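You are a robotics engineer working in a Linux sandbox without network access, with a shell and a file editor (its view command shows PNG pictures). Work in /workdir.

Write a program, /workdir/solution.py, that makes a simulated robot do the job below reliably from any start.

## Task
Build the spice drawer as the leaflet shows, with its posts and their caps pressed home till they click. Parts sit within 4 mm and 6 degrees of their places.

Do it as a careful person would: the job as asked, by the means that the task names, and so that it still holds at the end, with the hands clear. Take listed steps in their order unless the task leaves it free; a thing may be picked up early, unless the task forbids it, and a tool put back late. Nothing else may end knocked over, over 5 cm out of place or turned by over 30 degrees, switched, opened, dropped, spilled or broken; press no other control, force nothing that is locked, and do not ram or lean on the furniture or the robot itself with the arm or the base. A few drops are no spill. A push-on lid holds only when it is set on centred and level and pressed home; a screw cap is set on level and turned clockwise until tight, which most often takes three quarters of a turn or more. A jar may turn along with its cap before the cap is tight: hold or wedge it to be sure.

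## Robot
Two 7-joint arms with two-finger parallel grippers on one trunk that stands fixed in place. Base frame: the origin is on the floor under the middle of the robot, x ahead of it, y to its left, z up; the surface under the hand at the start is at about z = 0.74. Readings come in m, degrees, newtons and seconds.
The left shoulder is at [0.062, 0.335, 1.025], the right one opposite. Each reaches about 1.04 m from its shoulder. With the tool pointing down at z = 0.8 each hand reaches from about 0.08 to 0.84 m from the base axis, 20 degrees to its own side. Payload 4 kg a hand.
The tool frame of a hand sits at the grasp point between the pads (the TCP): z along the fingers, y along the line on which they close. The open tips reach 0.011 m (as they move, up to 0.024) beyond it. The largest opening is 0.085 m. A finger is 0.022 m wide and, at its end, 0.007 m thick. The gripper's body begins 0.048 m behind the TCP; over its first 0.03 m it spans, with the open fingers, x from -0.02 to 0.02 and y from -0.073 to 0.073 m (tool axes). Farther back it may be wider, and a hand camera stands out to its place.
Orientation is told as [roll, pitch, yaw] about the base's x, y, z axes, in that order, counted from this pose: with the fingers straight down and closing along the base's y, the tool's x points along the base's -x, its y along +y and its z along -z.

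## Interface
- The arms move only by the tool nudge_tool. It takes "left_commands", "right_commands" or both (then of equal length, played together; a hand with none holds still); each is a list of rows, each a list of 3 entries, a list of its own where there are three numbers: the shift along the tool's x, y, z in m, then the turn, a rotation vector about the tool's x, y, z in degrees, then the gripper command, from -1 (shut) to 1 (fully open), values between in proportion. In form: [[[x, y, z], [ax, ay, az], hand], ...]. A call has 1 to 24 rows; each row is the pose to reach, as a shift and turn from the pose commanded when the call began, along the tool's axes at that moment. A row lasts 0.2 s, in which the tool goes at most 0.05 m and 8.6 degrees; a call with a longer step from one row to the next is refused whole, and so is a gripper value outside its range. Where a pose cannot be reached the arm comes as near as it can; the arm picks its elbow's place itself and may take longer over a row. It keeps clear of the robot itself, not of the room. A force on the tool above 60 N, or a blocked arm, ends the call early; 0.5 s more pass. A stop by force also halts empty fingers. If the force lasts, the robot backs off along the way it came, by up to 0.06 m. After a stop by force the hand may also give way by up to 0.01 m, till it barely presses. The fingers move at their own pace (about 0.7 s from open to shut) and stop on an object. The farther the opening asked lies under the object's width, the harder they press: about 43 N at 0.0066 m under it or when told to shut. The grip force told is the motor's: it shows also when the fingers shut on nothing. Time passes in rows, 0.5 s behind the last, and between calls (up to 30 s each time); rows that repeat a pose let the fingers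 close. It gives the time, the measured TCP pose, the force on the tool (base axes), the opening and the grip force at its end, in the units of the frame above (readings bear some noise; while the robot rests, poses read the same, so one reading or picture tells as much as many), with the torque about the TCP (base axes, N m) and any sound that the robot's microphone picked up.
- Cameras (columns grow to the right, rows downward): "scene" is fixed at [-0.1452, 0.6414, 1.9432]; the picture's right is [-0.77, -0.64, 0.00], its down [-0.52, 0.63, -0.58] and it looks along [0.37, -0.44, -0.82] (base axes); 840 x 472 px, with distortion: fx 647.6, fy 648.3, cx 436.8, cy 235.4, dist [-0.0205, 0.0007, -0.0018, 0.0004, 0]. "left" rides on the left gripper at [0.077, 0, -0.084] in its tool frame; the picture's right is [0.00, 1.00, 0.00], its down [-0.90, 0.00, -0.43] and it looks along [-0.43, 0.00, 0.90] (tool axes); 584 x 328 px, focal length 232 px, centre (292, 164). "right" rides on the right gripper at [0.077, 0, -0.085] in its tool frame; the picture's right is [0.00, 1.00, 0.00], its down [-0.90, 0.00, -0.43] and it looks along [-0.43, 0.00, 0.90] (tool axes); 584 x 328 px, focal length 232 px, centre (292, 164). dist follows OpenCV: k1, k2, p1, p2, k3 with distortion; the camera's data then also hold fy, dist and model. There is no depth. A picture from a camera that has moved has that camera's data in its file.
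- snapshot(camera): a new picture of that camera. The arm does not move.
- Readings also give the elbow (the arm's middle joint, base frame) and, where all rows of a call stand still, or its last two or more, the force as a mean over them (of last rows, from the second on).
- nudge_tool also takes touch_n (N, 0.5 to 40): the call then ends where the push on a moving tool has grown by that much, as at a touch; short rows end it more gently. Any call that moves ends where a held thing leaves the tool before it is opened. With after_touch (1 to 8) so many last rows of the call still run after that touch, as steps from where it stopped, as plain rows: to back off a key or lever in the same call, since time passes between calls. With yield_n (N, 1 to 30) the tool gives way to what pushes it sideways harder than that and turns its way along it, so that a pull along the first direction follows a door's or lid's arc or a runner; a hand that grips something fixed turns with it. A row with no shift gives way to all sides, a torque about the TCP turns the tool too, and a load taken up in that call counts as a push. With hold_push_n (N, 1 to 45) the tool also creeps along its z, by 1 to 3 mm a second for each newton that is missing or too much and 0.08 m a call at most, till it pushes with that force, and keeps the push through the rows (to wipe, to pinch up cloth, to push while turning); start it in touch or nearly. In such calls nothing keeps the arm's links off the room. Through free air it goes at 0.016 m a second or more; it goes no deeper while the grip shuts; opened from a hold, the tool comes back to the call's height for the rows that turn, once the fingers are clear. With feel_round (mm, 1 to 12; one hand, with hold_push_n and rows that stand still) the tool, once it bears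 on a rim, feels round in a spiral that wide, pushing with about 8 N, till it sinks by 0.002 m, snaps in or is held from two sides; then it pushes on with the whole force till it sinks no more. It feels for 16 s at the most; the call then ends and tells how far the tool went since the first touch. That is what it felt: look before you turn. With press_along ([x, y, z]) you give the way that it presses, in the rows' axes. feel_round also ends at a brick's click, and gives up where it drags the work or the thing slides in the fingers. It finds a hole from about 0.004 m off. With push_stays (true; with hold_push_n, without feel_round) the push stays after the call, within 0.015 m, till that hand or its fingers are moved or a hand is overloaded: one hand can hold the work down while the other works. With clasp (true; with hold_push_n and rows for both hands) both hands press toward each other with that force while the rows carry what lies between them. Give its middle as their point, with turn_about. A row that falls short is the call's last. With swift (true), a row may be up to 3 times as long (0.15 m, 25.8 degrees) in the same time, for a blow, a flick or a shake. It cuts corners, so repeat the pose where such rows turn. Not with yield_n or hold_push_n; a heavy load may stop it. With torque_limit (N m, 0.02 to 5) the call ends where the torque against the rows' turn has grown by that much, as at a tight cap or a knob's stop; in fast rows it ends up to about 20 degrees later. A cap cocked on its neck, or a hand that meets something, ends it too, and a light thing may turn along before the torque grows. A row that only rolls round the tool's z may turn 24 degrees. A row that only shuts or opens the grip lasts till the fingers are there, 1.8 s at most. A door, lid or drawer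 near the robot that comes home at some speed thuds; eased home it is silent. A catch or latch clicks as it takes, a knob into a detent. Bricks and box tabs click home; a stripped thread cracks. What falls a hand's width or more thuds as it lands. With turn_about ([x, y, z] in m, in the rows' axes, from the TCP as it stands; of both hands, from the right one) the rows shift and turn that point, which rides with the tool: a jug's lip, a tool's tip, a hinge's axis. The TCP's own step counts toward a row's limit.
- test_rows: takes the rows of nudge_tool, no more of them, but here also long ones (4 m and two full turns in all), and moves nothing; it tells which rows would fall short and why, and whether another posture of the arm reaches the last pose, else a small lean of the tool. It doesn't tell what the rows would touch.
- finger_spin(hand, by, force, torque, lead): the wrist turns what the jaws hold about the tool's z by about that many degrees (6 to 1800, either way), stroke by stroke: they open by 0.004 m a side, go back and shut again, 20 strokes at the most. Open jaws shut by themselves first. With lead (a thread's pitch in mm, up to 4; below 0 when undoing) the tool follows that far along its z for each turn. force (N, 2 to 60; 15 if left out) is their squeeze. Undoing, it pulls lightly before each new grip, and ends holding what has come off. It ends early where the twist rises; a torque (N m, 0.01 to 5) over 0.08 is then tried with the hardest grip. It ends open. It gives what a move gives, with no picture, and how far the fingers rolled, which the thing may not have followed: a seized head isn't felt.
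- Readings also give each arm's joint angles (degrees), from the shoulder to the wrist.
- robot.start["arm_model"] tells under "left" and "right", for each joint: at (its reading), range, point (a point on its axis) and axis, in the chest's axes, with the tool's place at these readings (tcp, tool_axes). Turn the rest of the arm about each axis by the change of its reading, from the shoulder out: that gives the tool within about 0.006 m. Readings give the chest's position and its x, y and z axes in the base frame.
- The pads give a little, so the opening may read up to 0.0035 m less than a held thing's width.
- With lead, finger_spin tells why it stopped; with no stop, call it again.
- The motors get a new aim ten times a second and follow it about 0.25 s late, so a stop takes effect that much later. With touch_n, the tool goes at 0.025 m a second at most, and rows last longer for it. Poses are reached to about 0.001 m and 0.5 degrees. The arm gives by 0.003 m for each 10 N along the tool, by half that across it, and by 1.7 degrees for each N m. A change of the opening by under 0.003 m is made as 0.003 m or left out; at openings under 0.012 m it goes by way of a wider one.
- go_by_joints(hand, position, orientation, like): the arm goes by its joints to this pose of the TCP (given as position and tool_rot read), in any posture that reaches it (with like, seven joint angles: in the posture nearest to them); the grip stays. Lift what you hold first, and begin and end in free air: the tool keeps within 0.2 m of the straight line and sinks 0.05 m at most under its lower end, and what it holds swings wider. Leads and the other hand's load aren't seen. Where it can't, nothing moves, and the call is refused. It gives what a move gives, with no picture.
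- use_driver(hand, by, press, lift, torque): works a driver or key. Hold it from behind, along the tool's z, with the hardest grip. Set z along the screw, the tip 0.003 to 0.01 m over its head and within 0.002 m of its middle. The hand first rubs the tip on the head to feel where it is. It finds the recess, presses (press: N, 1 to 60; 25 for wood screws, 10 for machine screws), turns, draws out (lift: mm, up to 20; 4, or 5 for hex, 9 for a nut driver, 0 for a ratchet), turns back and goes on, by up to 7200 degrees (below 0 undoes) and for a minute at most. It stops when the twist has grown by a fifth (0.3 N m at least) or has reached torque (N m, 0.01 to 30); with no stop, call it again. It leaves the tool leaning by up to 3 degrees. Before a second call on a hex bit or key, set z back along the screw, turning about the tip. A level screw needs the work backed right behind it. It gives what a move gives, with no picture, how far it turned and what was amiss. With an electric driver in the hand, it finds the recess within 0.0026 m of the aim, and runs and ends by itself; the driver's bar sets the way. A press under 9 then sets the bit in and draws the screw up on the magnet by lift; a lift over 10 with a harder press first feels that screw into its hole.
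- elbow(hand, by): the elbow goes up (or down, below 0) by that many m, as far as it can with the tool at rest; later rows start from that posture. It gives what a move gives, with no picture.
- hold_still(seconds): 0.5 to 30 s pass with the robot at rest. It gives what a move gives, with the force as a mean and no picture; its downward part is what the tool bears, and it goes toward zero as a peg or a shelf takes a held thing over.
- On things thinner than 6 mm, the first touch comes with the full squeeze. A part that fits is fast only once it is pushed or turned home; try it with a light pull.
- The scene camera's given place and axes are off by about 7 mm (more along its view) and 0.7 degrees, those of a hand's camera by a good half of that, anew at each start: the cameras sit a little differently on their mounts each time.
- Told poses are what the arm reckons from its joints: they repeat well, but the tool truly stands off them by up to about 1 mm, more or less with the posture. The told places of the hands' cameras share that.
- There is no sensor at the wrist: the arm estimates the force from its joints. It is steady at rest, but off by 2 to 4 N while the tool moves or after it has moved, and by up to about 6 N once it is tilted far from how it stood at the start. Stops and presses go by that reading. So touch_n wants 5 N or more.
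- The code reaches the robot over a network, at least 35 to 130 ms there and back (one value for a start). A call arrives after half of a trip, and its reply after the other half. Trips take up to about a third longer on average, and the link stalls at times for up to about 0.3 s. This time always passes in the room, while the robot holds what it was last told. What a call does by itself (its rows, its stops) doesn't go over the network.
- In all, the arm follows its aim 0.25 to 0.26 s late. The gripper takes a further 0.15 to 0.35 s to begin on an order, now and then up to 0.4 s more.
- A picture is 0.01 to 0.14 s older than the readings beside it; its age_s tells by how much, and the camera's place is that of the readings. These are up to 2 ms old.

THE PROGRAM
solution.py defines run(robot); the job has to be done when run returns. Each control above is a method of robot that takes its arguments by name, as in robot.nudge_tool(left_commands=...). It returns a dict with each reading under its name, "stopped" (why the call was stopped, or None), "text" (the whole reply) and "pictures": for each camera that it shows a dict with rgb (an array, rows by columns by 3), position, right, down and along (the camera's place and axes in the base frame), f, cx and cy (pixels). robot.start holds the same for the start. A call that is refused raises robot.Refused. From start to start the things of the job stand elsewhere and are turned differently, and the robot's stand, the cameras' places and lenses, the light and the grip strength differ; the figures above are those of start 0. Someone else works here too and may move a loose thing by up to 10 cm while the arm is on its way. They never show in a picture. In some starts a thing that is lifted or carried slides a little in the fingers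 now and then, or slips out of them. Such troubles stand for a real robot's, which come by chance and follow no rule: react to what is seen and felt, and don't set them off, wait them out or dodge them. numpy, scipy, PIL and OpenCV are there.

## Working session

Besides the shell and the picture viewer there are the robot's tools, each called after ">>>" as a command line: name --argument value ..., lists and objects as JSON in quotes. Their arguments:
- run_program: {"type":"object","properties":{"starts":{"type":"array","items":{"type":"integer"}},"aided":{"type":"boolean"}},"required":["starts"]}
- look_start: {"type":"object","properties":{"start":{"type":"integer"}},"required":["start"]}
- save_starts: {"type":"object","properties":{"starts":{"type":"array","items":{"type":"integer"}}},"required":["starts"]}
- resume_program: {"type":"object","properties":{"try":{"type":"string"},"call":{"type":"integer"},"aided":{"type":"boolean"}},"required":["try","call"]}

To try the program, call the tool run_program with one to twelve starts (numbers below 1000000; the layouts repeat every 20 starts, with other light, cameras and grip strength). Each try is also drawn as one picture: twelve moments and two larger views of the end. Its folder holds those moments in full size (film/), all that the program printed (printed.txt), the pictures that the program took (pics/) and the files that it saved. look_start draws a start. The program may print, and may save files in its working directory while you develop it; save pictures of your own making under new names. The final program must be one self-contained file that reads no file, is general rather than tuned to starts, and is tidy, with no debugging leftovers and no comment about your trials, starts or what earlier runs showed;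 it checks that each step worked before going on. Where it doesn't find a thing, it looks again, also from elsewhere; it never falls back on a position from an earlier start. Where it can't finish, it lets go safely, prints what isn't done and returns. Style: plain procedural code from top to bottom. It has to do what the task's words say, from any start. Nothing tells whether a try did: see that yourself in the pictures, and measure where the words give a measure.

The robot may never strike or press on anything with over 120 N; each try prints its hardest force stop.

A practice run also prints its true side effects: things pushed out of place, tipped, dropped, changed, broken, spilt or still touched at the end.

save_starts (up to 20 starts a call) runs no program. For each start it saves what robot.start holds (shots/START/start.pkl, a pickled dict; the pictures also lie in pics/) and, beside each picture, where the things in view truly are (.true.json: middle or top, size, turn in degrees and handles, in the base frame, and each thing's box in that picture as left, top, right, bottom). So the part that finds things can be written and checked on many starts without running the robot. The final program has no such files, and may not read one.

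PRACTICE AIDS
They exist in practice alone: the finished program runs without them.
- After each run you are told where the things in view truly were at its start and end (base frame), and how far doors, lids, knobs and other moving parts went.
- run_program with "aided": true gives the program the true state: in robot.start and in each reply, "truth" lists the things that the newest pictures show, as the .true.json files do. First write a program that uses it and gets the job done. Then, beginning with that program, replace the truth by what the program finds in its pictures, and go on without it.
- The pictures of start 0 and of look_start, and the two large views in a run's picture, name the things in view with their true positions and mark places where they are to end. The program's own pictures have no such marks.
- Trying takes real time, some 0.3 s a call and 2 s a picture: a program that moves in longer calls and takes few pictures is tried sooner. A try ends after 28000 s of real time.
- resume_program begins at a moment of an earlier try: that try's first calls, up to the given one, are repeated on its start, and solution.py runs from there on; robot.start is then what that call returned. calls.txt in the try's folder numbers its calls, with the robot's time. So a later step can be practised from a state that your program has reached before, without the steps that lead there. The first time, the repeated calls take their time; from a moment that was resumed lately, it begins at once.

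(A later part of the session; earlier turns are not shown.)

```bash
cd /workdir && cat src/d_finding.py src/d_stray.py
```

```text
# ---------------------------------------------------------------- finding the parts

TABLE_Z, MAT_Z, RACK_Z = 0.740, 0.743, 0.744
CELL = 2 * MM
COUNTS = {"post": 4, "front": 1, "back": 1, "long divider": 1, "side": 2, "short divider": 3,
          "long rail": 2, "short rail": 2, "cap": 4}
COLOURS = {  # against the white of the bottom: log of brightness, log of red over blue
    "bottom": (0, 0), "post": (-0.3, -0.05), "front": (-0.5, -0.3), "back": (-0.55, 0.72),
    "side": (-0.55, 0.72), "short divider": (-1.05, 0.5), "long divider": (-1.05, 0.5),
    "long rail": (0, -0.05), "short rail": (0, -0.05), "cap": (-1.3, -0.1), "table": (-0.3, 0.3)}


def new_part(kind, place):
    return SimpleNamespace(kind=kind, shape=SHAPES[kind], place=place, built=False, checked=False, vague=False)


def all_but(*parts):
    return [part for part in world.parts if not any(part is other for other in parts)]


def loose(kind=None):
    return [part for part in world.parts if not part.built and kind in (None, part.kind)]


def built(*kinds):
    return [part for part in world.parts if part.built and (not kinds or part.kind in kinds)]


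def lose(part):
    world.parts = all_but(part)
    world.lost.append(part)
    world.searched = False


def is_astray(part):
    """Whether a part is tipped over or rests on other things."""
    return part.place[2, 2] < 0.995 or part.place[2, 3] + part.shape.low[2] > RACK_Z + 4 * MM


def blockers_but(*parts):
    return [(part.place, part.shape.boxes) for part in all_but(*parts)]


def likeness(kind, colours, tolerance=0.6):
    logs = np.log(colours + 0.02)
    brightness, warmth = COLOURS[kind]
    return np.exp(-0.5 * ((logs.mean(-1) - brightness) / tolerance) ** 2
                  - 0.5 * ((logs[..., 0] - logs[..., 2] - warmth) / 0.18) ** 2)


def top_view(views, height, region):
    """The views laid onto a level plane: their mean edge field and colour, and their weight."""
    size = np.round((region[1] - region[0]) / (4 * CELL)).astype(int)
    coarse = np.stack(np.meshgrid(*map(np.arange, size)), axis=-1).reshape(-1, 2) * 4 + 1.5
    coarse = np.column_stack([coarse * CELL + region[0], np.full(len(coarse), height)])
    plane = np.array([[CELL, 0, region[0, 0]], [0, CELL, region[0, 1]], [0, 0, height], [0, 0, 1]])
    total = np.zeros((*4 * size[::-1], 6), np.float32)
    for view in views:
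        camera = camera_of(view)
        pixels, depth = project(view, coarse)
        weight = 0.027 * (camera[2, 3] - height) / np.linalg.norm(coarse - camera[:3, 3], axis=1) ** 4
        near = in_picture(view, pixels, 8) & (depth > 0.02) & (weight > 0.08)
        if not near.any():
            continue
        near[near] = ~hidden(view, coarse[near], blockers_but())
        weight = (np.minimum(weight, 1) * near).reshape(size[::-1]).astype(np.float32)
        weight = cv2.resize(cv2.erode(weight, np.ones((2, 2))), None, fx=4, fy=4)[..., None]
        lens = np.diag([view.focal, view.focal, 1.0])
        lens[:2, 2] = view.centre
        flat = cv2.warpPerspective(view.rgb, lens @ inverse(camera)[:3] @ plane, tuple(4 * size),
                                   flags=cv2.INTER_LINEAR | cv2.WARP_INVERSE_MAP)
        total += weight * np.dstack([edge_field(flat), flat / world.white[view.hand], 0 * weight + 1])
    weight = total[..., 5:]
    return total[..., :2] / (weight + 0.2), total[..., 2:5] / (weight + 1e-6), weight[..., 0]


def floors_of(kind):
    """Rails and caps are laid out on the table, the other parts mostly in racks."""
    return [TABLE_Z] if kind in ("long rail", "short rail", "cap") else [TABLE_Z, RACK_Z]


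def likely_places(kind, views, region):
    """Where the top of an upright part shows its outline and colour, best first."""
    shape = SHAPES[kind]
    rest = pose((0, 0, (MAT_Z if kind == "bottom" else floors_of(kind)[-1]) - shape.low[2]))
    points, directions = transform(rest, shape.points), shape.directions
    level = np.abs(directions[:, 2]) < 0.1
    level &= points[:, 2] > points[level, 2].max() - MM
    edges, colours, _ = top_view(views, points[level, 2].max(), region)
    rim, slants = points[level, :2], np.arctan2(directions[level, 1], directions[level, 0])
    middle, half = rim.mean(0), np.ptp(rim, axis=0) / 2
    face = middle + (rim - middle) * np.where(half < 4 * MM, 0, 0.7)
    outermost = np.abs(rim - middle) > half - MM
    around = (rim + 6 * MM * np.sign(rim - middle) * outermost)[outermost.any(1)]
    radius = int(np.linalg.norm(around, axis=1).max() / CELL) + 2
    maps = np.pad(np.dstack([edges, likeness(kind, colours)]), [(radius, radius)] * 2 + [(0, 0)])
    best = np.zeros(edges.shape[:2], np.float32)
    best_yaw = best.copy()
    for yaw in np.arange(0, np.pi, min(2 / radius, 0.15)):
        into_cells = np.array([[np.cos(yaw), np.sin(yaw)], [-np.sin(yaw), np.cos(yaw)]]) / CELL
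        template = np.zeros((2 * radius + 1, 2 * radius + 1, 3), np.float32)
        for spots, channel, values in ((rim, 0, -np.cos(2 * (slants + yaw))),
                                       (rim, 1, -np.sin(2 * (slants + yaw))),
                                       (face, 2, 0.7), (around, 2, -0.35)):
            columns, rows = np.round(spots @ into_cells + radius).astype(int).T
            np.add.at(template, (rows, columns, channel), values / len(spots))
        score = cv2.matchTemplate(maps, template, cv2.TM_CCORR)
        best_yaw[score > best], best = yaw, np.maximum(best, score)
    places = []
    while best.max() > 0.4 and len(places) < 16:
        row, column = np.unravel_index(best.argmax(), best.shape)
        cell, yaw = np.array([column, row]), best_yaw[row, column]
        places.append((best.max(), flat_pose(*region[0] + cell * CELL, 0, np.degrees(yaw)) @ rest))
        reach = 0.6 * radius * np.array([np.cos(yaw), np.sin(yaw)])
        cv2.line(best, np.int32(cell - reach), np.int32(cell + reach), 0, 12)
    return places


def nearest_views(views, point, count=8):
    views = [view for view in views if in_picture(view, project(view, point[None])[0], -40)[0]]
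    return sorted(views, key=lambda view: np.linalg.norm(view.told[:3, 3] - point))[:count]


def refit(part, views, spans, *ignored):
    """Correct a loose part's pose; spans are along it, across it, up, and about the vertical."""
    middle = middle_of(part)
    radius = np.linalg.norm(part.shape.high - part.shape.low) / 2
    frame = flat_pose(*middle, yaw_of(part.place))
    result = fit([(part.shape, part.place)], frame, nearest_views(views, middle), blockers_but(part, *ignored),
                 [*spans[:3], 0, 0, np.degrees(spans[3] / radius)],
                 [3 * MM, 3 * MM, MM if spans[2] else 1e-5, 0.01, 0.01, 3])
    result.place = result.motion @ part.place
    return result


def overlaps(shape, place, margin):
    """Whether a part would be inside a known one, grown by the margin."""
    core = np.clip(shape.outline, shape.low + 2 * MM, shape.high - 2 * MM)
    return any((box_distance(transform(inverse(other.place) @ place, core), other.shape.hull).min(1)
                < margin).mean() > 0.1 for other in world.parts)


def find_upright(kind, views, region):
    """Add the parts of a kind that stand as they are laid out to the known ones, the others to the lost."""
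    shape, doubtful = SHAPES[kind], [SimpleNamespace(share=0, place=world.parts[0].place)]
    for _, place in likely_places(kind, views, region):
        if len(loose(kind)) == COUNTS[kind] or overlaps(shape, place, 4 * MM):
            continue
        fits = [refit(new_part(kind, place @ pose(turn=(0, 0, turn))), views, np.array([6, 2, 3, 2]) * MM)
                for turn in ((0, 180) if kind in ("front", "back") else (0,))]
        best = max(fits, key=lambda result: result.merit)
        debug(kind, best.share, best.count, best.place[:3, 3], yaw_of(best.place))
        if best.share < 0.45:
            doubtful.append(best)
            continue
        low = best.place[2, 3] + shape.low[2]
        floor = min(floors_of(kind), key=lambda height: abs(height - low))
        world.parts.append(new_part(kind, raised(best.place, floor - low)))
        if floor == RACK_Z:
            world.fixed.append(rack_under(world.parts[-1]))
    hint = max(doubtful, key=lambda result: result.share).place
    world.lost += [new_part(kind, hint) for _ in range(COUNTS[kind] - len(loose(kind)))]


def region_round(point, reach):
    return np.array([point[:2] - reach, point[:2] + reach])


def looking_at(point, distance, heading, tilt):
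    """The tool pose whose camera looks at the point."""
    tool = tool_pose((0, 0, 0), heading, tilt)
    return shifted(tool, point - tool[:3, :3] @ (CAMERA_IN_TOOL + distance * CAMERA_VIEW))


def within_reach(hand, tool):
    """This pose, or one as near to it as the arm reaches with ease."""
    for _ in range(15):
        if strain_at(hand, tool) < 3:
            break
        tool = shifted(tool, 0.02 * unit((world.arms[hand][0] + [0.35, 0, 0] - tool[:3, 3]) * [1, 1, 0]))
    return tool


def look_from(hand, tool):
    travel(hand, within_reach(hand, tool))
    return take_view(hand)


def look_round(hand, point):
    """Views of a point on the table, from above and from all sides."""
    cloud, views = obstacles(world.parts), []
    for lean in [(0, 0, 0)] + [(20 * np.cos(way), 20 * np.sin(way), 0) for way in np.arange(6) * np.pi / 3]:
        choices = []
        for heading in range(0, 360, 30):
            wanted = pose((*point[:2], TABLE_Z), lean) @ looking_at(np.zeros(3), 0.32, heading, 25)
            tool = within_reach(hand, raised(wanted, world.ceiling - SAFE_Z))
            choices.append((strain_at(hand, tool) + 25 * gap_between(wanted, tool)[0]
                            + gap_between(world.aim[hand], tool)[1] / 60, tool))
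        for cost, tool in sorted(choices, key=lambda choice: choice[0]):
            if np.isfinite(cost) and clearance(tool, WIDE_OPEN, cloud) > 0.014 and arm_gap(hand, tool) > 0.16:
                views.append(look_from(hand, tool))
                break
    return views


def resting_pose(hand):
    return tool_pose((0.48 if holds(hand) else 0.33, 0.5 * SIDE[hand], 1.08), -110 * SIDE[hand], 0)


def go_to_rest(hand):
    if gap_between(world.aim[hand], resting_pose(hand))[0] > 2 * MM:
        travel(hand, resting_pose(hand))


def find_bottom(hand):
    for x, y in (0.58, 0), (0.5, 0.15), (0.5, -0.15), (0.68, -0.1), (0.68, 0.1):
        point = np.array([x, y, TABLE_Z])
        view = look_from(hand, looking_at(point, 0.4, -90 * SIDE[hand], 25))
        for score, place in likely_places("bottom", [view], region_round(point, 0.36))[:1]:
            debug("bottom", score, place[:3, 3], yaw_of(place))
            if score > 0.7:
                return place, view
    raise Trouble("the drawer's bottom is not in sight")


def white_of(views, bottom):
    spots = transform(bottom, np.array([[0.06 * a, 0.04 * b, 0] for a, b in CORNERS]))
    return np.median([sample(view.rgb, project(view, spots)[0][None]) for view in views], axis=(0, 1, 2))


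def survey(hand):
    """Look at the bottom from all round and over the hand's half of the table; calibrate."""
    bottom, view = find_bottom(hand)
    middle, side, views = bottom[:3, 3], SIDE[hand], [view]
    for distance, heading, tilt in (0.3, 130, 0), (0.3, 180, 0), (0.36, 90, 45), (0.3, 40, 10), (
            0.32, 0, 45), (0.25, -20, 20):
        views.append(look_from(hand, looking_at(middle, distance, -heading * side, tilt)))
    for x, y in [(0.12, y) for y in (0.05, 0.2, 0.35, 0.5)] + [(-0.15, y) for y in (0.5, 0.35, 0.2, 0.05)]:
        views.append(look_from(hand, looking_at(middle + [x, y * side, 0], 0.35, -30 * side, 25)))
    go_to_rest(hand)
    world.camera_fix[hand] = np.eye(4)
    bottom = fit_camera(hand, views[:7], bottom)[0]
    bottom, share = fit_camera(hand, views, bottom)
    world.white[hand] = white_of(views[:7], bottom)
    debug(hand, share, bottom[:3, 3], yaw_of(bottom), world.camera_fix[hand][:3, 3] * 1e3)
    if share < 0.62 - 0.06 * world.troubles:
        raise Trouble("the pictures of the drawer's bottom do not agree")
    return bottom, views


def map_table(views, region):
    """Find the bare stretches of the table, and the leaflet that leans behind the bottom."""
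    colours, weight = top_view(views, TABLE_Z, region)[1:]
    logs = np.log(cv2.GaussianBlur(colours, (0, 0), 1) + 0.02)
    rough = np.linalg.norm(cv2.morphologyEx(logs, cv2.MORPH_GRADIENT, np.ones((3, 3))), axis=2) > 0.2
    bare = (likeness("table", colours, 1.5) > 0.5) & ~rough & (weight > 0.2)
    specks = cv2.connectedComponentsWithStats(np.uint8(~bare))
    bare |= specks[2][specks[1], cv2.CC_STAT_AREA] < 60
    world.room = cv2.distanceTransform(np.pad(np.uint8(bare), 1), cv2.DIST_L2, 5)[1:-1, 1:-1] * CELL
    world.region = region

    paper = np.uint8((likeness("bottom", colours, 1.5) > 0.5) & (weight > 0.1))
    bottom = world.parts[0]
    outline = np.int32((transform(bottom.place, bottom.shape.outline)[:, :2] - region[0]) / CELL)
    cv2.fillConvexPoly(paper, cv2.convexHull(outline), 0)
    paper[:, :int(outline[:, 0].mean())] = 0
    paper = cv2.morphologyEx(paper, cv2.MORPH_OPEN, np.ones((11, 11)))
    rows = np.flatnonzero(paper.any(1))
    if len(rows) < 50:
        return
    edge = np.column_stack([paper[rows].argmax(1), rows]) * CELL + region[0]
    quarter = len(edge) // 4
    steps = edge[quarter:] - edge[:-quarter]
    frame = flat_pose(0, 0, TABLE_Z, -np.degrees(np.median(np.arctan2(steps[:, 0], steps[:, 1]))))
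    edge = edge @ frame[:2, :2]
    foot = np.median(edge[:, 0])
    along = edge[np.abs(edge[:, 0] - foot) < 12 * MM, 1]
    up, along = (each.ravel() for each in np.meshgrid(
        np.arange(0, 0.32, 0.012), np.arange(along.min() - 0.01, along.max() + 0.02, 0.012)))
    world.fixed.append(transform(frame, np.column_stack([foot + 0.45 * up, along, 0.008 + 0.9 * up])))


# ---------------------------------------------------------------- finding what has fallen or been moved


def straight_edges(view):
    """The rays to both ends of each straight edge in the picture."""
    logs = np.log(view.rgb + 25)
    detector = cv2.createLineSegmentDetector(scale=1.0, quant=1.5)
    found = []
    for channel in (100 * logs.mean(2) - 320, 250 * (logs[..., 0] - logs[..., 1]) + 100):
        lines = detector.detect(np.uint8(np.clip(cv2.GaussianBlur(channel, (0, 0), 0.8), 0, 255)))[0]
        found += [] if lines is None else list(lines.reshape(-1, 2, 2))
    ends = np.array([line for line in found if np.linalg.norm(line[0] - line[1]) > 14]).reshape(-1, 2, 2)
    return np.dstack([(ends - view.centre) / view.focal, np.ones((len(ends), 2))]) @ camera_of(view)[:3, :3].T


def support_along(view, points, directions, blur=0):
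    """How clearly the view shows edges at these points (any array of them) that run these ways."""
    local = np.float32(transform(inverse(camera_of(view)), points))
    ways = np.float32(directions @ camera_of(view)[:3, :3])
    slope = local[..., :2] / np.maximum(local[..., 2:], MM)
    x, y = np.moveaxis(ways[..., :2] - slope * ways[..., 2:], -1, 0)
    pixels = (slope * view.focal + view.centre).reshape(-1, 2)
    rows = np.resize(pixels, (len(pixels) // 1000 + 1, 1000, 2))
    field = sample(cv2.GaussianBlur(view.edges, (0, 0), blur) if blur else view.edges, rows)
    field = field.reshape(-1, 2)[:len(pixels)].reshape(slope.shape)
    return (field[..., 0] * (y * y - x * x) - field[..., 1] * 2 * x * y) / (x * x + y * y + 0.01)


def lines_in_space(views):
    """The ends of the straight edges that several views agree on and that no known part explains."""
    seen = [(camera_of(view)[:3, 3], straight_edges(view)) for view in views]
    lines, scores = [], []
    for eye, rays in seen:
        eyes = np.vstack([np.tile(other, (len(each), 1)) for other, each in seen if each is not rays]) - eye
        others = np.vstack([each for _, each in seen if each is not rays])
        planes = unit(np.cross(others[:, 0], others[:, 1]))
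        offsets = (planes * eyes).sum(1)
        for pair in rays:
            ends = (offsets[:, None] / (planes @ pair.T + 1e-12))[..., None] * pair
            middles = ends.mean(1) - eyes
            between = (np.cross(others[:, 0], middles) * np.cross(middles, others[:, 1])).sum(1) > 0
            over_table = (np.abs(eye[2] + ends[..., 2] - TABLE_Z - 0.098) < 0.102).all(1)
            ends = eye + ends[between & over_table & (np.abs(offsets) > 0.025)]
            if len(ends):
                points = np.linspace(ends[:, 0], ends[:, 1], 10, axis=1)[:, 1:-1]
                ways = unit(ends[:, 1:] - ends[:, :1])
                score = np.mean([support_along(view, points, ways) for view in views], axis=(0, 2))
                lines.append(ends[score.argmax()])
                scores.append(score.max())
    lines, scores, kept = np.reshape(lines, (-1, 2, 3)), np.array(scores), []
    for place, boxes in blockers_but():
        points = transform(inverse(place), np.linspace(lines[:, 0], lines[:, 1], 5).reshape(-1, 3))
        scores[(box_distance(points, boxes).min(1) < 2.5 * MM).reshape(5, -1).mean(0) > 0.7] = 0
    while scores.max(initial=0) > 0.25:
        start, end = lines[scores.argmax()]
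        kept.append((start, end))
        in_line = np.linalg.norm(np.cross(lines - start, unit(end - start)), axis=2).max(1) < 2 * MM
        near = np.linalg.norm(lines.mean(1) - (start + end) / 2, axis=1) < np.linalg.norm(end - start)
        scores[in_line & near] = 0
    return kept


def outline_scores(half, places, views):
    """For each pose of a box about its middle, how well the edges that face the views match them."""
    points, directions = box_edges([np.array([-half, half])], lambda length: np.arange(0.1, 1, 0.2))
    faces = np.sign(points) * (1 - directions)
    turns, middles = places[:, :3, :3].transpose(0, 2, 1), places[:, None, :3, 3]
    total, count = 0, 0
    for view in views:
        eyes = np.einsum("nij,nkj->nki", turns, camera_of(view)[:3, 3] - middles)
        facing = (faces * eyes > half).any(2) * np.sqrt(directions @ half)
        total += (facing * support_along(view, points @ turns + middles, directions @ turns)).sum(1)
        count += facing.sum(1)
    return total / count


def boxes_on(start, end, half, views):
    """The best poses of a box, long along its x, that has this line as an edge; each with its score."""
    along = Rotation.align_vectors([unit(end - start)], [[1, 0, 0]])[0].as_rotvec(degrees=True)
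    count = int(6.3 * np.linalg.norm(half[1:]) / (1.5 * MM)) + 12
    rolls = np.tile(np.eye(4), (count, 1, 1))
    rolls[:, :3, :3] = Rotation.from_rotvec(np.arange(count)[:, None] * [2 * np.pi / count, 0, 0]).as_matrix()
    places = np.concatenate([pose((start + end) / 2, along) @ rolls @ pose(half * [0, 1, side]) for side in (-1, 1)])
    sunk = places[:, 2, 3] - np.abs(places[:, 2, 1:3]) @ half[1:] < TABLE_Z - 4 * MM
    scores = outline_scores(half, places, views) - sunk
    scores[(scores < np.roll(scores, 1)) | (scores < np.roll(scores, -1))] = -1
    play = abs(half[0] - np.linalg.norm(end - start) / 2) + 6 * MM
    slides = np.array([pose((shift, 0, 0)) for shift in np.arange(-play, play, 1.5 * MM)])
    for place in places[scores.argsort()[-5:]]:
        scores = outline_scores(half, place @ slides, views)
        yield scores.max(), place @ slides[scores.argmax()]


def settle(shape, place, frame, views, slide):
    """Correct a pose in all ways, searching so far along the frame's x."""
    result = fit([(shape, place)], frame, views, blockers_but(), [slide, 0, 0, 0, 0, 0], [3 * MM] * 3 + [5] * 3, 1)
    result.place, result.frame = result.motion @ place, result.motion @ frame
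    return result


def colour_match(kind, half, place, views):
    """How much the faces that a box shows to the views have the colour of this kind of part."""
    if kind == "post":  # its bare metal mirrors whatever is near
        return 0.5
    spots = np.array([spot for spot in product((-1, -0.6, 0, 0.6, 1), repeat=3) if (np.abs(spot) == 1).sum() == 1])
    points, blockers = transform(place, spots * half), [*blockers_but(), (place, np.array([[-half, half]]))]
    total, count = 0, 1e-9
    for view in views:
        pixels = project(view, points)[0]
        areas = (np.abs(spots) == 1) @ (1 / half) * (in_picture(view, pixels) & ~hidden(view, points, blockers))
        total += areas @ likeness(kind, sample(view.rgb, pixels[None])[0] / world.white[view.hand], 0.8)
        count += areas.sum()
    return total / count


def plausibility(part, place):
    """A part falls the shortest way, and more often the right way up."""
    shifts = transform(place, part.shape.corners) - transform(part.place, part.shape.corners)
    shifts[:, 2] -= shifts[:, 2].mean()
    return 10 * place[2, 2] - 0.2 * np.linalg.norm(shifts, axis=1).mean() / MM


def find_anywhere(part, lines, views, point):
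    """The pose of a lost part near the point, from the lines that could be its long edges; or None."""
    body = part.shape.hull[0]
    half = np.sort(body[1] - body[0])[::-1] / 2
    plain = make_shape([np.array([-half, half])])
    guesses = [guess for start, end in lines if 0.4 < np.linalg.norm(end - start) / half[0] < 2.4
               for guess in boxes_on(start, end, half, views)]
    places = []
    for _, place in sorted(guesses, key=lambda guess: -guess[0]):
        if len(places) < 20 and not overlaps(plain, place, 0) and all(
                gap_between(place, other)[0] > 4 * MM for other in places):
            places.append(place)
    boxes = [settle(plain, place, place, views, 0) for place in places]
    flips = [turn @ pose(-body.mean(0)) for turn in QUARTER_TURNS
             if np.allclose(np.abs(turn[:3, :3] @ (body[1] - body[0])), 2 * half)]
    best, least = None, 0.17 - 0.01 * min(world.troubles, 4)
    for each in sorted(boxes, key=lambda result: -result.merit)[:4]:
        result = max((settle(part.shape, each.place @ flip, each.place, views, 10 * MM) for flip in flips),
                     key=lambda result: result.merit + plausibility(part, result.place))
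        quality = (result.share * outline_scores(half, result.frame[None], views)[0]
                   * colour_match(part.kind, half, result.frame, views) ** 0.25
                   * np.exp(-(np.linalg.norm(result.frame[:2, 3] - point[:2]) / 0.25) ** 2)
                   * 0.85 ** sum(np.linalg.norm(result.frame[:3, 3] - spot) < 0.01 for spot in world.finds))
        debug("  candidate", part.kind, quality, result.share, result.frame[:3, 3], result.place[2, :3])
        if quality > least and not overlaps(plain, result.frame, 0):
            best, least = result.place, quality
    return best


def drawer_guess(views):
    """The motion on the table after which the drawer's edges best match the views."""
    bottom, parts = world.parts[0].place, built()
    seen = []
    for view in views[::2]:
        points, directions = visible_edges(view, [(part.shape, part.place) for part in parts], [])
        step = len(points) // 250 + 1
        seen.append((view, points[::step], directions[::step]))
    shifts = np.array(list(product(*[np.arange(-0.125, 0.126, 0.005)] * 2, [0])))
    guesses = []
    for yaw in range(-30, 31, 2):
        turn = moved_by(bottom, np.array([0, 0, 0, 0, 0, yaw]))
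        total = sum(support_along(view, transform(turn, points) + shifts[:, None], ways @ turn[:3, :3].T, 1.5).sum(1)
                    for view, points, ways in seen)
        guesses.append((total.max(), shifted(turn, shifts[total.argmax()])))
    return max(guesses, key=lambda guess: guess[0])[1]
```

```bash
cd /workdir && cat src/e_planning.py
```

```text
# ---------------------------------------------------------------- planning

SAFE_Z = 0.87  # above the finished drawer
CLICKING = ("post", "cap")
PANELS = ("front", "back", "side", "short divider", "long divider")
CAP_SEAT = 81.5
HANDOVER_COST = 5


def slot(x, y, z=0, yaw=0):
    return flat_pose(x * MM, y * MM, z * MM, yaw)


STEPS = [  # the leaflet's steps, with the places in the bottom's frame; the front is at -y
    ("post", [slot(a * HOLE_X, b * HOLE_Y) for a, b in CORNERS]),
    ("front", [slot(0, -HOLE_Y)]),
    ("back", [slot(0, HOLE_Y, yaw=180)]),
    ("side", [slot(a * HOLE_X, 0, yaw=90) for a in (-1, 1)]),
    ("short divider", [slot(a * PITCH, 0, yaw=90) for a in (-1, 0, 1)]),
    ("long divider", [slot(0, 0)]),
    ("long rail", [slot(0, b * HOLE_Y, 66) for b in (-1, 1)]),
    ("short rail", [slot(a * HOLE_X, 0, 66, 90) for a in (-1, 1)]),
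    ("cap", [slot(a * HOLE_X, b * HOLE_Y, CAP_SEAT) for a, b in CORNERS]),
]


def turns_alike(kind):
    """The turns about the vertical that leave a part as it is."""
    count = {"post": 4, "cap": 4, "front": 1, "back": 1}.get(kind, 2)
    return [pose(turn=(0, 0, 360 * index / count)) for index in range(count)]


def cloud_below(points):
    """The points and all below them: what a hand can meet that comes from above."""
    drops = np.arange(0, points[:, 2].max() - TABLE_Z, 8 * MM)
    cloud = (points - drops[:, None, None] * [0, 0, 1]).reshape(-1, 3)
    return cloud[cloud[:, 2] > TABLE_Z]


def obstacles(parts):
    clouds = [cloud_below(transform(part.place, part.shape.outline)) for part in parts]
    return np.vstack([np.zeros((0, 3)), *clouds, *world.fixed])


def rack_under(part):
    """Points on the rack that holds a post or panel."""
    half = part.shape.high[0] / MM
    rack = [box(21, 21, (0, 22))] if part.kind == "post" else [
        *(box(half - 20, y, (0, 4)) for y in (5, 15)),
        *(box((a * (half - 46), a * (half - 30)), 20, (0, 24)) for a in (-1, 1))]
    foot = flat_pose(*part.place[:2, 3], TABLE_Z, yaw_of(part.place))
    return cloud_below(transform(foot, box_edges(rack, shares_for_touching)[0]))


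def gap_to(part, points):
    return box_distance(transform(inverse(part.place), np.asarray(points)), part.shape.hull).min()


def clearance(tool, opening, cloud):
    points = transform(inverse(tool), cloud)
    points = points[(np.abs(points[:, :2]) < [0.125, 0.095]).all(1) & (points[:, 2] < 0.04)]
    return box_distance(points, hand_boxes(opening)).min() if len(points) else 0.015


def floor_gap(tool, opening):
    """How far the hand is from the table and from the drawer's bottom."""
    corners = transform(tool, box_corners(hand_boxes(opening)))
    return min(corners[:, 2].min() - TABLE_Z, gap_to(world.parts[0], corners))


def corners_with(grasp):
    """The corners of the hand and of the part in its grasp, in the tool's frame."""
    return np.vstack([transform(inverse(grasp.tool), grasp.shape.corners), box_corners(hand_boxes(grasp.width))])


def aloft(tool, grasp):
    """The tool raised until it and the part in its grasp are above everything else."""
    return raised(tool, world.ceiling - transform(tool, corners_with(grasp))[:, 2].min())


def fingers_fit(tool, width, shape):
    """Whether nothing but the pads meets the part itself."""
    distances = box_distance(transform(inverse(tool), shape.outline), hand_boxes(width + MM))
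    return distances[:, :2].min() > 0 and distances[:, 2:].min() > 0.4 * MM


def depths_for(kind, height):
    """How far below a part's top the finger tips may go, in mm, each with a cost."""
    if height > 40:
        return {"post": {36: 0, 20: 0.8, 8: 1.4}, "front": {21: 0}}.get(kind, {32: 0, 24: 0.4, 17: 0.75})
    return {min(height - 2, 24): 0, 7: 2} if height > 9 else {height + 5: 0, height - 1: 0.3}


@cache
def grasps_on(kind, face, skew=0):
    """Ways to take a part that has this face up, or a panel that slopes by skew, across its edges.

    Each tells the tool in the part's frame, the width between the pads, and a cost.
    """
    shape, rest = SHAPES[kind], pose(turn=(skew, 0, 0)) @ FACES[face]
    corners = transform(rest, box_corners(shape.hull[:1]))
    middle, size = corners.mean(0), np.ptp(corners, axis=0).round(5)
    slope = shape.hull[0, 1, 2] * abs(np.sin(np.radians(skew)))
    depths, grasps = depths_for(kind, (size[2] - slope) / MM), []
    for heading, offset, depth, tilt in product(
            range(0, 360, 90), (0, 32.5, -32.5, 55, -55, 97, -97), depths, range(-45, 56, 10)):
        length, width = size[1::-1] if heading % 180 else size[:2]
        if width > 0.07 or abs(offset) * MM > 0.4 * length:
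            continue
        corner = FINGER_HALF_WIDTH * abs(np.sin(np.radians(tilt)))
        down = slope + depth * MM - corner
        tips = (offset * MM + np.tan(np.radians(tilt)) * down / 2, 0, size[2] / 2 - down)
        tool = flat_pose(*middle, heading) @ tool_pose(tips, 0, tilt) @ pose((0, 0, -finger_reach(width)))
        tool = inverse(rest) @ tool
        cost = ((offset - 5) / 60) ** 2 + depths[depth] + 2 * (corner / (depth * MM)) ** 2 + abs(skew) / 12
        if cost < 8 and fingers_fit(tool, width, shape):
            grasps.append(SimpleNamespace(tool=tool, width=width, cost=cost, shape=shape, face=face, depth=depth * MM))
    return grasps


def grasps_for(part):
    """The grasps on the faces of a part that point upward, each with a lean of the tool and its cost."""
    for face, rest in enumerate(FACES):
        up = rest[:3, :3] @ part.place[2, :3]
        if up[2] < 0.25:
            continue
        slope, grasps, leans = np.degrees(np.arctan2(up[1], up[2])), grasps_on(part.kind, face), [(0, 0)]
        if "rail" in part.kind:
            leans += [(-12, 4), (12, 4)]
        elif part.kind in PANELS and face in (1, 2):
            grasps = grasps + [grasp for skew in (-20, -10, 10, 20) if abs(skew - slope) < 12
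                               for grasp in grasps_on(part.kind, face, skew)]
        elif part.kind in PANELS and face in (0, 5):
            leans += [(-lean * np.sign(slope), lean / 15) for lean in (20, 35, 50, 62) if lean < abs(slope) + 5]
        yield from ((grasp, lean, cost) for grasp in grasps for lean, cost in leans)


def closing(part, grasp, lean):
    """The tool as the fingers close and once they are shut, and the width at which they meet the part.

    With a lean the fingers right the part as they close: a rail rolls between them, and a
    sloping panel is raised about its lower edge.
    """
    tool = part.place @ grasp.tool
    if part.kind not in PANELS or not lean:
        tips = pose((0, 0, finger_reach(grasp.width)))
        tool = raised(tool @ tips @ pose(turn=(lean, 0, 0)) @ inverse(tips),
                      (grasp.width / 2 + 15 * MM) * abs(np.sin(np.radians(lean))))
        return tool, tool, grasp.width
    rest = FACES[grasp.face]
    edges = np.sort(transform(rest, part.shape.hull[0])[:, 2])
    shut, start = (moved_by(part.place @ inverse(rest) @ pose((0, 0, height)), np.array([0, 0, 0, lean, 0, 0])) @ tool
                   for height in edges)
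    down_slope = -(part.place @ inverse(rest))[:3, 2] @ start[:3, 1] * grasp.depth / np.cos(np.radians(lean))
    return start @ pose((0, down_slope / 2, 0)), shut, abs(down_slope) + grasp.width / np.cos(np.radians(lean))


def pose_cost(hand, tool, grasp, best_tilt):
    """How awkward it is for the arm to bring the tool down to this pose."""
    tilt = tilt_of(tool)
    if abs(tilt) > 65 or abs(tool[2, 1]) > 0.82:
        return np.inf
    strain = strain_at(hand, tool)
    if np.isfinite(strain):
        strain = max(strain, strain_at(hand, aloft(tool, grasp)))
    return strain + ((tilt - best_tilt) / 35) ** 2 + max(-tilt, 0) / 10 + 3 * tool[2, 1] ** 2


def way_out(tool):
    """The steepest way up that keeps the pads in their planes."""
    return unit(np.array([0, 0, 1]) - tool[2, 1] * tool[:3, 1])


def room_for(tool, width, cloud):
    """The opening round this width with which the hand fits in here, and a cost for a tight fit."""
    way = [tool] + [shifted(tool, step * way_out(tool)) for step in (0.02, 0.04) if abs(tool[2, 1]) > 0.25]
    for margin, least, cost in (8 * MM, 3 * MM, 0), (4 * MM, 3 * MM, 1), (2.5 * MM, 0, 4):
        opening = min(width + 2 * margin, WIDE_OPEN)
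        if floor_gap(tool, opening) > 0 and (gap := min(clearance(each, opening, cloud) for each in way)) > least:
            return opening, cost + max(1 - gap / (10 * MM), 0)
    return None, np.inf


def room_at_source(plan, cloud):
    if plan.lean and clearance(plan.shut, plan.grasp.width, cloud) < 0:
        return None, np.inf
    return room_for(plan.source, plan.span, cloud)


def room_at_goal(plan, cloud):
    return room_for(plan.goal, plan.grasp.width, cloud)


def changed(plan, **changes):
    return SimpleNamespace(**{**vars(plan), **changes})


def marks_of(tool):
    """Where the TCP and the camera are; by these a pose that has failed is known again."""
    return list(transform(tool, np.array([np.zeros(3), CAMERA_IN_TOOL])))


def pick_options(part):
    """The grasps that the arms can reach, each with its hand; for a part in hand, just that hold."""
    if world.held and world.held.part is part:
        plan = world.held
        return [changed(plan, source=world.aim[plan.hand], span=plan.grasp.width, lean=0, cost=0, taker=None)]
    options = []
    for hand, (grasp, lean, cost) in product(HANDS, grasps_for(part)):
        source, shut, span = closing(part, grasp, lean)
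        cost += grasp.cost + pose_cost(hand, source, grasp, 10)
        cost += sum(0.7 * np.exp(-(np.linalg.norm(mark - spot) / 0.025) ** 2)
                    for mark, spot in product(marks_of(source), world.missed))
        if cost < 12 and span < 0.072:
            options.append(SimpleNamespace(part=part, hand=hand, grasp=grasp, lean=lean, source=source,
                                           shut=shut, span=span, cost=cost, taker=None))
    return options


def placings(options, target):
    """The ways in which the holds can set their part on the target, cheapest first."""
    plans = []
    for option in options:
        for turn in turns_alike(option.part.kind):
            tool = target @ turn @ option.grasp.tool
            cost = option.cost + pose_cost(option.hand, tool, option.grasp, 10 if option.part.kind in CLICKING else 15)
            if cost < 14:
                plans.append(changed(option, cost=cost, turn=turn, goal=tool))
    return sorted(plans, key=lambda plan: plan.cost)


def plan_move(options, target, cloud):
    """The cheapest way for one hand to take a part to the target, or None."""
    best = None
    for plan in placings(options, target):
        if best and plan.cost > best.cost:
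            break
        plan.opening, at_source = room_at_source(plan, cloud)
        if plan.opening:
            plan.release, at_target = room_at_goal(plan, cloud)
            plan.cost += at_source + at_target + gap_between(plan.source, plan.goal)[1] / 360
            if plan.release and (not best or plan.cost < best.cost):
                best = plan
    return best


def with_room(plans, room_at, cloud):
    """The cheapest of the plans whose hand fits in at one of their poses, with that opening."""
    result = []
    for plan in sorted(plans, key=lambda plan: plan.cost):
        opening, cost = room_at(plan, cloud)
        if opening:
            result.append(changed(plan, opening=opening, release=opening, cost=plan.cost + cost))
        if len(result) == 150:
            break
    return result


@cache
def hand_points(opening):
    return box_edges(hand_boxes(opening), lambda length: np.linspace(0, 1, int(length / 0.012) + 2))[0]


def passing_opening(plan):
    return plan.grasp.width + 16 * MM


def hands_apart(first, second):
    """Whether one hand can come and go while the other holds the same part."""
    other = inverse(first.grasp.tool) @ second.grasp.tool
    return all(box_distance(transform(pose((0, 0, back)) @ other, hand_points(passing_opening(second))),
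                            hand_boxes(passing_opening(first))).min() > 0.012 for back in (0, 0.025, 0.05))


def plan_meeting(giver, taker):
    """A pose of the part in the air at which both arms reach it with ease, each from its side; or None."""
    angles = list(product(range(0, 360, 20), range(-80, 81, 20), range(0, 360, 20)))
    turns = Rotation.from_euler("xyz", angles, degrees=True)
    suits = np.minimum(*(turns.apply(plan.grasp.tool[:3, 2]) @ [0.35, -0.65 * SIDE[plan.hand], -0.65]
                         for plan in (giver, taker)))
    middle, choices = (giver.grasp.tool[:3, 3] + taker.grasp.tool[:3, 3]) / 2, []
    for turn, x in product(turns[np.argsort(-suits)[:80]].as_rotvec(degrees=True), (0.45, 0.55)):
        meeting = pose((x, 0, 1), turn) @ pose(-middle)
        tools = [meeting @ plan.grasp.tool for plan in (giver, taker)]
        lift = 0.03 + max(aloft(tool, plan.grasp)[2, 3] - tool[2, 3] for tool, plan in zip(tools, (giver, taker)))
        strain = sum(strain_at(plan.hand, raised(each, lift)) for tool, plan in zip(tools, (giver, taker))
                     for each in (tool, backed_off(tool)))
        choices.append((strain, raised(meeting, lift)))
    for strain, meeting in sorted(choices, key=lambda choice: choice[0])[:20]:
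        if strain < 5 and way_to_rest_is_clear(giver, taker, meeting) and way_to_rest_is_clear(taker, giver, meeting):
            return meeting
    return None


def way_to_rest_is_clear(leaver, holder, meeting):
    cloud = np.vstack([transform(meeting, holder.grasp.shape.outline), *world.fixed,
                       transform(meeting @ holder.grasp.tool, hand_points(holder.grasp.width))])
    start = backed_off(meeting @ leaver.grasp.tool)
    steps = [start, *route(leaver.hand, start, resting_pose(leaver.hand))]
    return all(clearance(tool, passing_opening(leaver), cloud) > 0.014
               for first, second in zip(steps, steps[1:]) for tool in line_to(first, second, 0.04))


def plan_handover(options, target, cloud):
    """The cheapest way for one hand to take a part and for the other to set it on the target, or None."""
    part = options[0].part
    holds_on = [SimpleNamespace(part=part, hand=hand, grasp=grasp, cost=grasp.cost, taker=None)
                for hand, grasp in product(HANDS, grasps_on(part.kind, 0))]
    pairs = []
    for hand in HANDS:
        givers = with_room([option for option in options if option.hand == hand], room_at_source, cloud)
        takers = placings([hold for hold in holds_on if hold.hand != hand], target) if givers else []
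        pairs += product(givers, with_room(takers, room_at_goal, cloud))
    tried = 0
    for giver, taker in sorted(pairs, key=lambda pair: pair[0].cost + pair[1].cost)[:4000]:
        if hands_apart(giver, taker) and hands_apart(taker, giver):
            if (meeting := plan_meeting(giver, taker)) is not None:
                return changed(giver, taker=taker, meeting=meeting, cost=giver.cost + taker.cost + HANDOVER_COST)
            if (tried := tried + 1) > 25:
                break
    return None


def cheapest(plans):
    return min(filter(None, plans), key=lambda plan: plan.cost, default=None)


def plan_delivery(part, target):
    """The best way to get a part to the target, with one hand or from hand to hand; or None."""
    options, cloud = pick_options(part), obstacles(all_but(part))
    direct = plan_move(options, target, cloud)
    if not options or direct and direct.cost < HANDOVER_COST + 2:
        return direct
    return cheapest([direct, plan_handover(options, target, cloud)])


def direct_cost(part, targets, cloud):
    options = pick_options(part)
    plan = cheapest(plan_move(options, target, cloud) for target in targets)
    return plan.cost if plan else np.inf


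def is_in_the_way(part):
    """Whether a part lies on the drawer's site, or so near that it will be hard to take in its turn."""
    own = transform(inverse(world.site) @ part.place, part.shape.outline) * [1, 1, 0]
    distance = box_distance(own, SHAPES["bottom"].hull).min()
    if not 8 * MM < distance < 0.1:
        return distance < 0.1
    order = [kind for kind, _ in STEPS]
    step = order.index(part.kind)
    others = [new_part(kind, world.site @ place) for kind, places in STEPS[:step] for place in places]
    others += [other for other in loose() if order.index(other.kind) >= step and other is not part]
    targets = [world.site @ place for place in STEPS[step][1]]
    return direct_cost(part, targets, obstacles([new_part("bottom", world.site), *others])) > 3.5


def room_under(shape, place):
    """How far the part would be from all that is not bare table."""
    cells = np.int32((transform(place, shape.outline[::5])[:, :2] - world.region[0]) / CELL)
    cells = np.clip(cells, 0, np.array(world.room.shape[::-1]) - 1)
    return world.room[cells[:, 1], cells[:, 0]].min()


def plan_parking(part):
    """A way to take the part to a spot on the table from which it is easily built in; or None."""
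    cloud = obstacles(all_but(part))
    options = [option for option in pick_options(part) if room_at_source(option, cloud)[0]]
    if not options:
        return None
    drawer = [new_part(kind, world.site @ place) for kind, places in STEPS[:1] + STEPS[6:8] for place in places]
    later = np.vstack([cloud, obstacles(drawer)])
    targets = [world.site @ place for place in dict(STEPS)[part.kind]]
    rest = FACES[cheapest(options).grasp.face]
    if part.kind == "cap" and abs(rest[2, 2]) < 0.5:  # set down aslant, it topples from its edge onto its rim
        rest = pose(turn=(40, 0, 0))
    rest = raised(rest, TABLE_Z - transform(rest, part.shape.corners)[:, 2].min())
    spots = np.argwhere(world.room[::20, ::20] > 0.02)[:, ::-1] * 20 * CELL + world.region[0]
    effort = np.linalg.norm(spots - part.place[:2, 3], axis=1) + np.linalg.norm(np.abs(spots) - [0.48, 0.3], axis=1)
    best, tried = None, 0
    for spot, yaw in product(spots[effort.argsort()], range(0, 360, 45)):
        place = flat_pose(*spot, 0, yaw) @ rest
        near = transform(inverse(place), later[np.linalg.norm(later[:, :2] - spot, axis=1) < 0.2])
        if room_under(part.shape, place) < 12 * MM or box_distance(near, part.shape.hull).min(initial=1) < 30 * MM:
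            continue
        if plan := plan_move(options, place, cloud):
            plan.place = place
            plan.cost += min(direct_cost(new_part(part.kind, place), targets, later), 2 * HANDOVER_COST)
            best = cheapest([best, plan])
        tried += 1
        if tried > 300 or best and best.cost < cheapest(options).cost + 1 + tried / 10:
            break
    return best


def can_be_gripped(part, cloud):
    return any(room_at_source(option, cloud)[0] for option in pick_options(part) if option.cost < 5)


def plan_clearing(part):
    """A way to park a neighbour that keeps the hands from this part and does not lie under it; or None."""
    under = cloud_below(transform(part.place, part.shape.outline))
    near = sorted((other for other in loose() if other is not part and gap_to(other, under) > -2 * MM),
                  key=lambda other: gap_to(other, under))[:5]
    for count in range(4):
        for group in combinations(near, count):
            if can_be_gripped(part, obstacles(all_but(part, *group))):
                return next(filter(None, map(plan_parking, group)), None)
    return None


def ways_to_drag(part, cloud):
    """Straight shifts on which a part meets nothing new; first those that end where it can be gripped."""
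    upright = max((part.place @ inverse(rest) for rest in FACES), key=lambda place: place[2, 2])
    frame = flat_pose(*middle_of(part), yaw_of(upright))
    corners = transform(inverse(frame) @ part.place, part.shape.corners)
    outline = np.array([[corners.min(0) + 2 * MM, corners.max(0) + [-2 * MM, -2 * MM, 1]]])
    points = transform(inverse(frame), cloud)
    points = points[(points[:, 2] > outline[0, 0, 2]) & (box_distance(points, outline)[:, 0] < 0.25)]
    room = np.minimum(points[:, 2] - outline[0, 0, 2], 0.06) / 2
    apart, ways = box_distance(points, outline)[:, 0] > 0, []
    for angle in np.radians(np.arange(0, 360, 15)):
        for length in np.arange(0.004, 0.2, 0.004):
            shift = length * np.array([np.cos(angle), np.sin(angle), 0])
            gaps, end = box_distance(points - shift, outline)[:, 0], transform(frame, shift)
            if (gaps[apart] < 0).any() or not min(0.34, frame[0, 3]) <= end[0] <= max(0.72, frame[0, 3]):
                break
            cost = length / 15 - (gaps - room).min(initial=0.02) + max(np.linalg.norm(end[:2]) - 0.7, 0) / 15
            cost += 0.02 * sum(np.linalg.norm(end - spot) < 0.03 for spot in world.missed)
            if length > 0.02:
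                ways.append((cost, end - frame[:3, 3]))
    shifts = []
    for _, shift in sorted(ways, key=lambda way: way[0]):
        if len(shifts) < 40 and all(np.linalg.norm(shift - other) > 0.014 for other in shifts):
            shifts.append(shift)
    return sorted(shifts, key=lambda shift: not can_be_gripped(
        new_part(part.kind, shifted(part.place, shift)), cloud)), upright


def may_press(tool, cloud, sag):
    """Whether the shut hand is clear of other things here, even if it sinks so far."""
    return clearance(raised(tool, -sag), SHUT, cloud) > 3 * MM


def plan_drag(part, sag):
    """How the shut finger tips can draw a part into the open, pressing on its top; or None."""
    cloud = obstacles(all_but(part))
    shifts, upright = ways_to_drag(part, cloud)
    body = transform(inverse(upright) @ part.place, part.shape.hull[0])
    middle, half = body.mean(0), np.abs(body[1] - body[0]) / 2
    shares = [(x, y, 1) for x, y in product((0, -0.5, 0.5), repeat=2) if min(half[:2] + (np.array([x, y]) == 0)) > 0.02]
    spots, presses = transform(upright, middle + half * shares), []
    for hand, spot, heading, tilt in product(HANDS, spots, range(0, 360, 30), (0, 7, 15, 30)):
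        tool = tool_pose(spot, heading, tilt) @ pose((0, 0, -finger_reach(SHUT)))
        tool = raised(tool, FINGER_HALF_WIDTH * np.sin(np.radians(tilt)))
        cost = max(strain_at(hand, tool), strain_at(hand, raised(tool, 0.14))) + tilt / 15
        if cost < 6 and may_press(tool, cloud, sag):
            presses.append(SimpleNamespace(hand=hand, source=tool, lever=spot - middle_of(part), cost=cost))
    for shift in shifts:
        way = unit(shift)
        plans = [changed(each, shift=shift,
                         cost=each.cost + 50 * abs(np.cross(each.lever, way)[2]) - 20 * each.lever @ way)
                 for each in presses]
        for plan in sorted(plans, key=lambda plan: plan.cost)[:40]:
            goal = shifted(plan.source, shift)
            if strain_at(plan.hand, goal) < 4 and all(
                    may_press(tool, cloud, sag) for tool in line_to(plan.source, goal, 0.012)):
                return plan
    return None


def choose_site():
    """Where the drawer has to be for all walls to be in reach: as near as can be to where it is."""
    bottom = world.parts[0]
    walls = [(pick_options(part), places) for kind, places in STEPS[1:4] for part in loose(kind)[:1]]
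    cloud = obstacles([part for part in loose() if part.shape.high[2] > 0.03])
    sites = []
    for pull, turn in sorted(product((0, 15, 30, 44), (0, -5, 5, -10, 10)),
                             key=lambda move: move[0] + 5 * abs(move[1])):
        site = shifted(bottom.place, (-pull * MM, 0, 0)) @ pose(turn=(0, 0, turn))
        if sites and box_distance(transform(inverse(site), cloud), bottom.shape.hull).min() < 8 * MM:
            continue
        plans = [plan_move(options, site @ place, cloud[:0]) for options, places in walls for place in places]
        costs = [plan.cost if plan else 20 for plan in plans]
        sites.append((sum(costs), site))
        if max(costs, default=0) < 2.5:
            return site
    return min(sites, key=lambda entry: entry[0])[1]


def arm_points(hand, tool):
    """Points along the arm that holds its tool so."""
    shoulder, lengths = world.arms[hand]
    wrist = tool[:3, 3] - lengths[2] * tool[:3, 2]
    elbow = (shoulder + wrist) / 2 + [0, 0.1 * SIDE[hand], 0.25]
    return np.vstack([np.linspace(elbow, wrist, 6), np.linspace(wrist, tool[:3, 3], 6),
                      transform(tool, CAMERA_IN_TOOL)])


def blur_from(hand, tool, part, worker):
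    """How vaguely the camera of this tool would show how the part sits in the worker's fingers."""
    last = world.last_view[hand]
    view = SimpleNamespace(**vars(last))
    view.told = tool @ inverse(last.tool) @ last.told
    view.hands = [(tool, hand_boxes(WIDE_OPEN)[:11]), (worker, hand_boxes(opening_of(OTHER[hand])))]
    points, directions = visible_edges(view, [(part.shape, part.place)], blockers_but(world.held.part))
    if len(points) < 20:
        return np.inf
    _, normals, jacobian = edge_geometry(view, points, directions, worker)
    rows = np.einsum("ni,nij->nj", normals, jacobian)[:, [0, 2, 4]] * [1, 1, 1 / np.radians(part.shape.high.max())]
    return np.sqrt(len(part.shape.points) * np.trace(np.linalg.inv(rows.T @ rows + np.eye(3)))) / (5 * MM)


def arm_gap(hand, tool):
    """How far the arm would be from the other one."""
    others = arm_points(OTHER[hand], world.aim[OTHER[hand]])
    return np.linalg.norm(arm_points(hand, tool)[:, None] - others, axis=2).min()


def watching_poses(hand, part):
    """Where the free hand can watch the other one at work, best first."""
    middle, worker, choices = middle_of(part), world.aim[OTHER[hand]], []
    for bearing, (out, up), lean, heading in product(
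            range(0, 360, 30), ((0.21, 0.15), (0.28, 0.17), (0.26, 0.26)), (25, 50), range(0, 360, 45)):
        stand = flat_pose(*middle, bearing) @ pose((out, 0, up), (0, lean, 0))
        tool = stand @ tool_pose((0, 0, 0), heading, 10) @ pose(-CAMERA_IN_TOOL)
        if tool[2, 3] < world.ceiling + 0.02 or tool[0, 3] < 0.2 or (gap := arm_gap(hand, tool)) < 0.16:
            continue
        if (strain := strain_at(hand, tool)) < 1.5:
            crossing = max((middle[1] - stand[1, 3]) * SIDE[hand], 0)
            choices.append((blur_from(hand, tool, part, worker) + strain / 2 + 5 * crossing + 10 * max(0.2 - gap, 0)
                            + gap_between(world.aim[hand], tool)[1] / 300, tool))
    cloud = obstacles(world.parts)
    for cost, tool in sorted(choices, key=lambda choice: choice[0])[:30]:
        way = line_to(world.aim[hand], tool, 0.05)
        if np.isfinite(cost) and clearance(tool, opening_of(hand), cloud) > 0.014 and all(
                arm_gap(hand, step) > 0.14 for step in way[len(way) // 3:]):
            debug("  watch", cost, tool[:3, 3])
            yield tool
```

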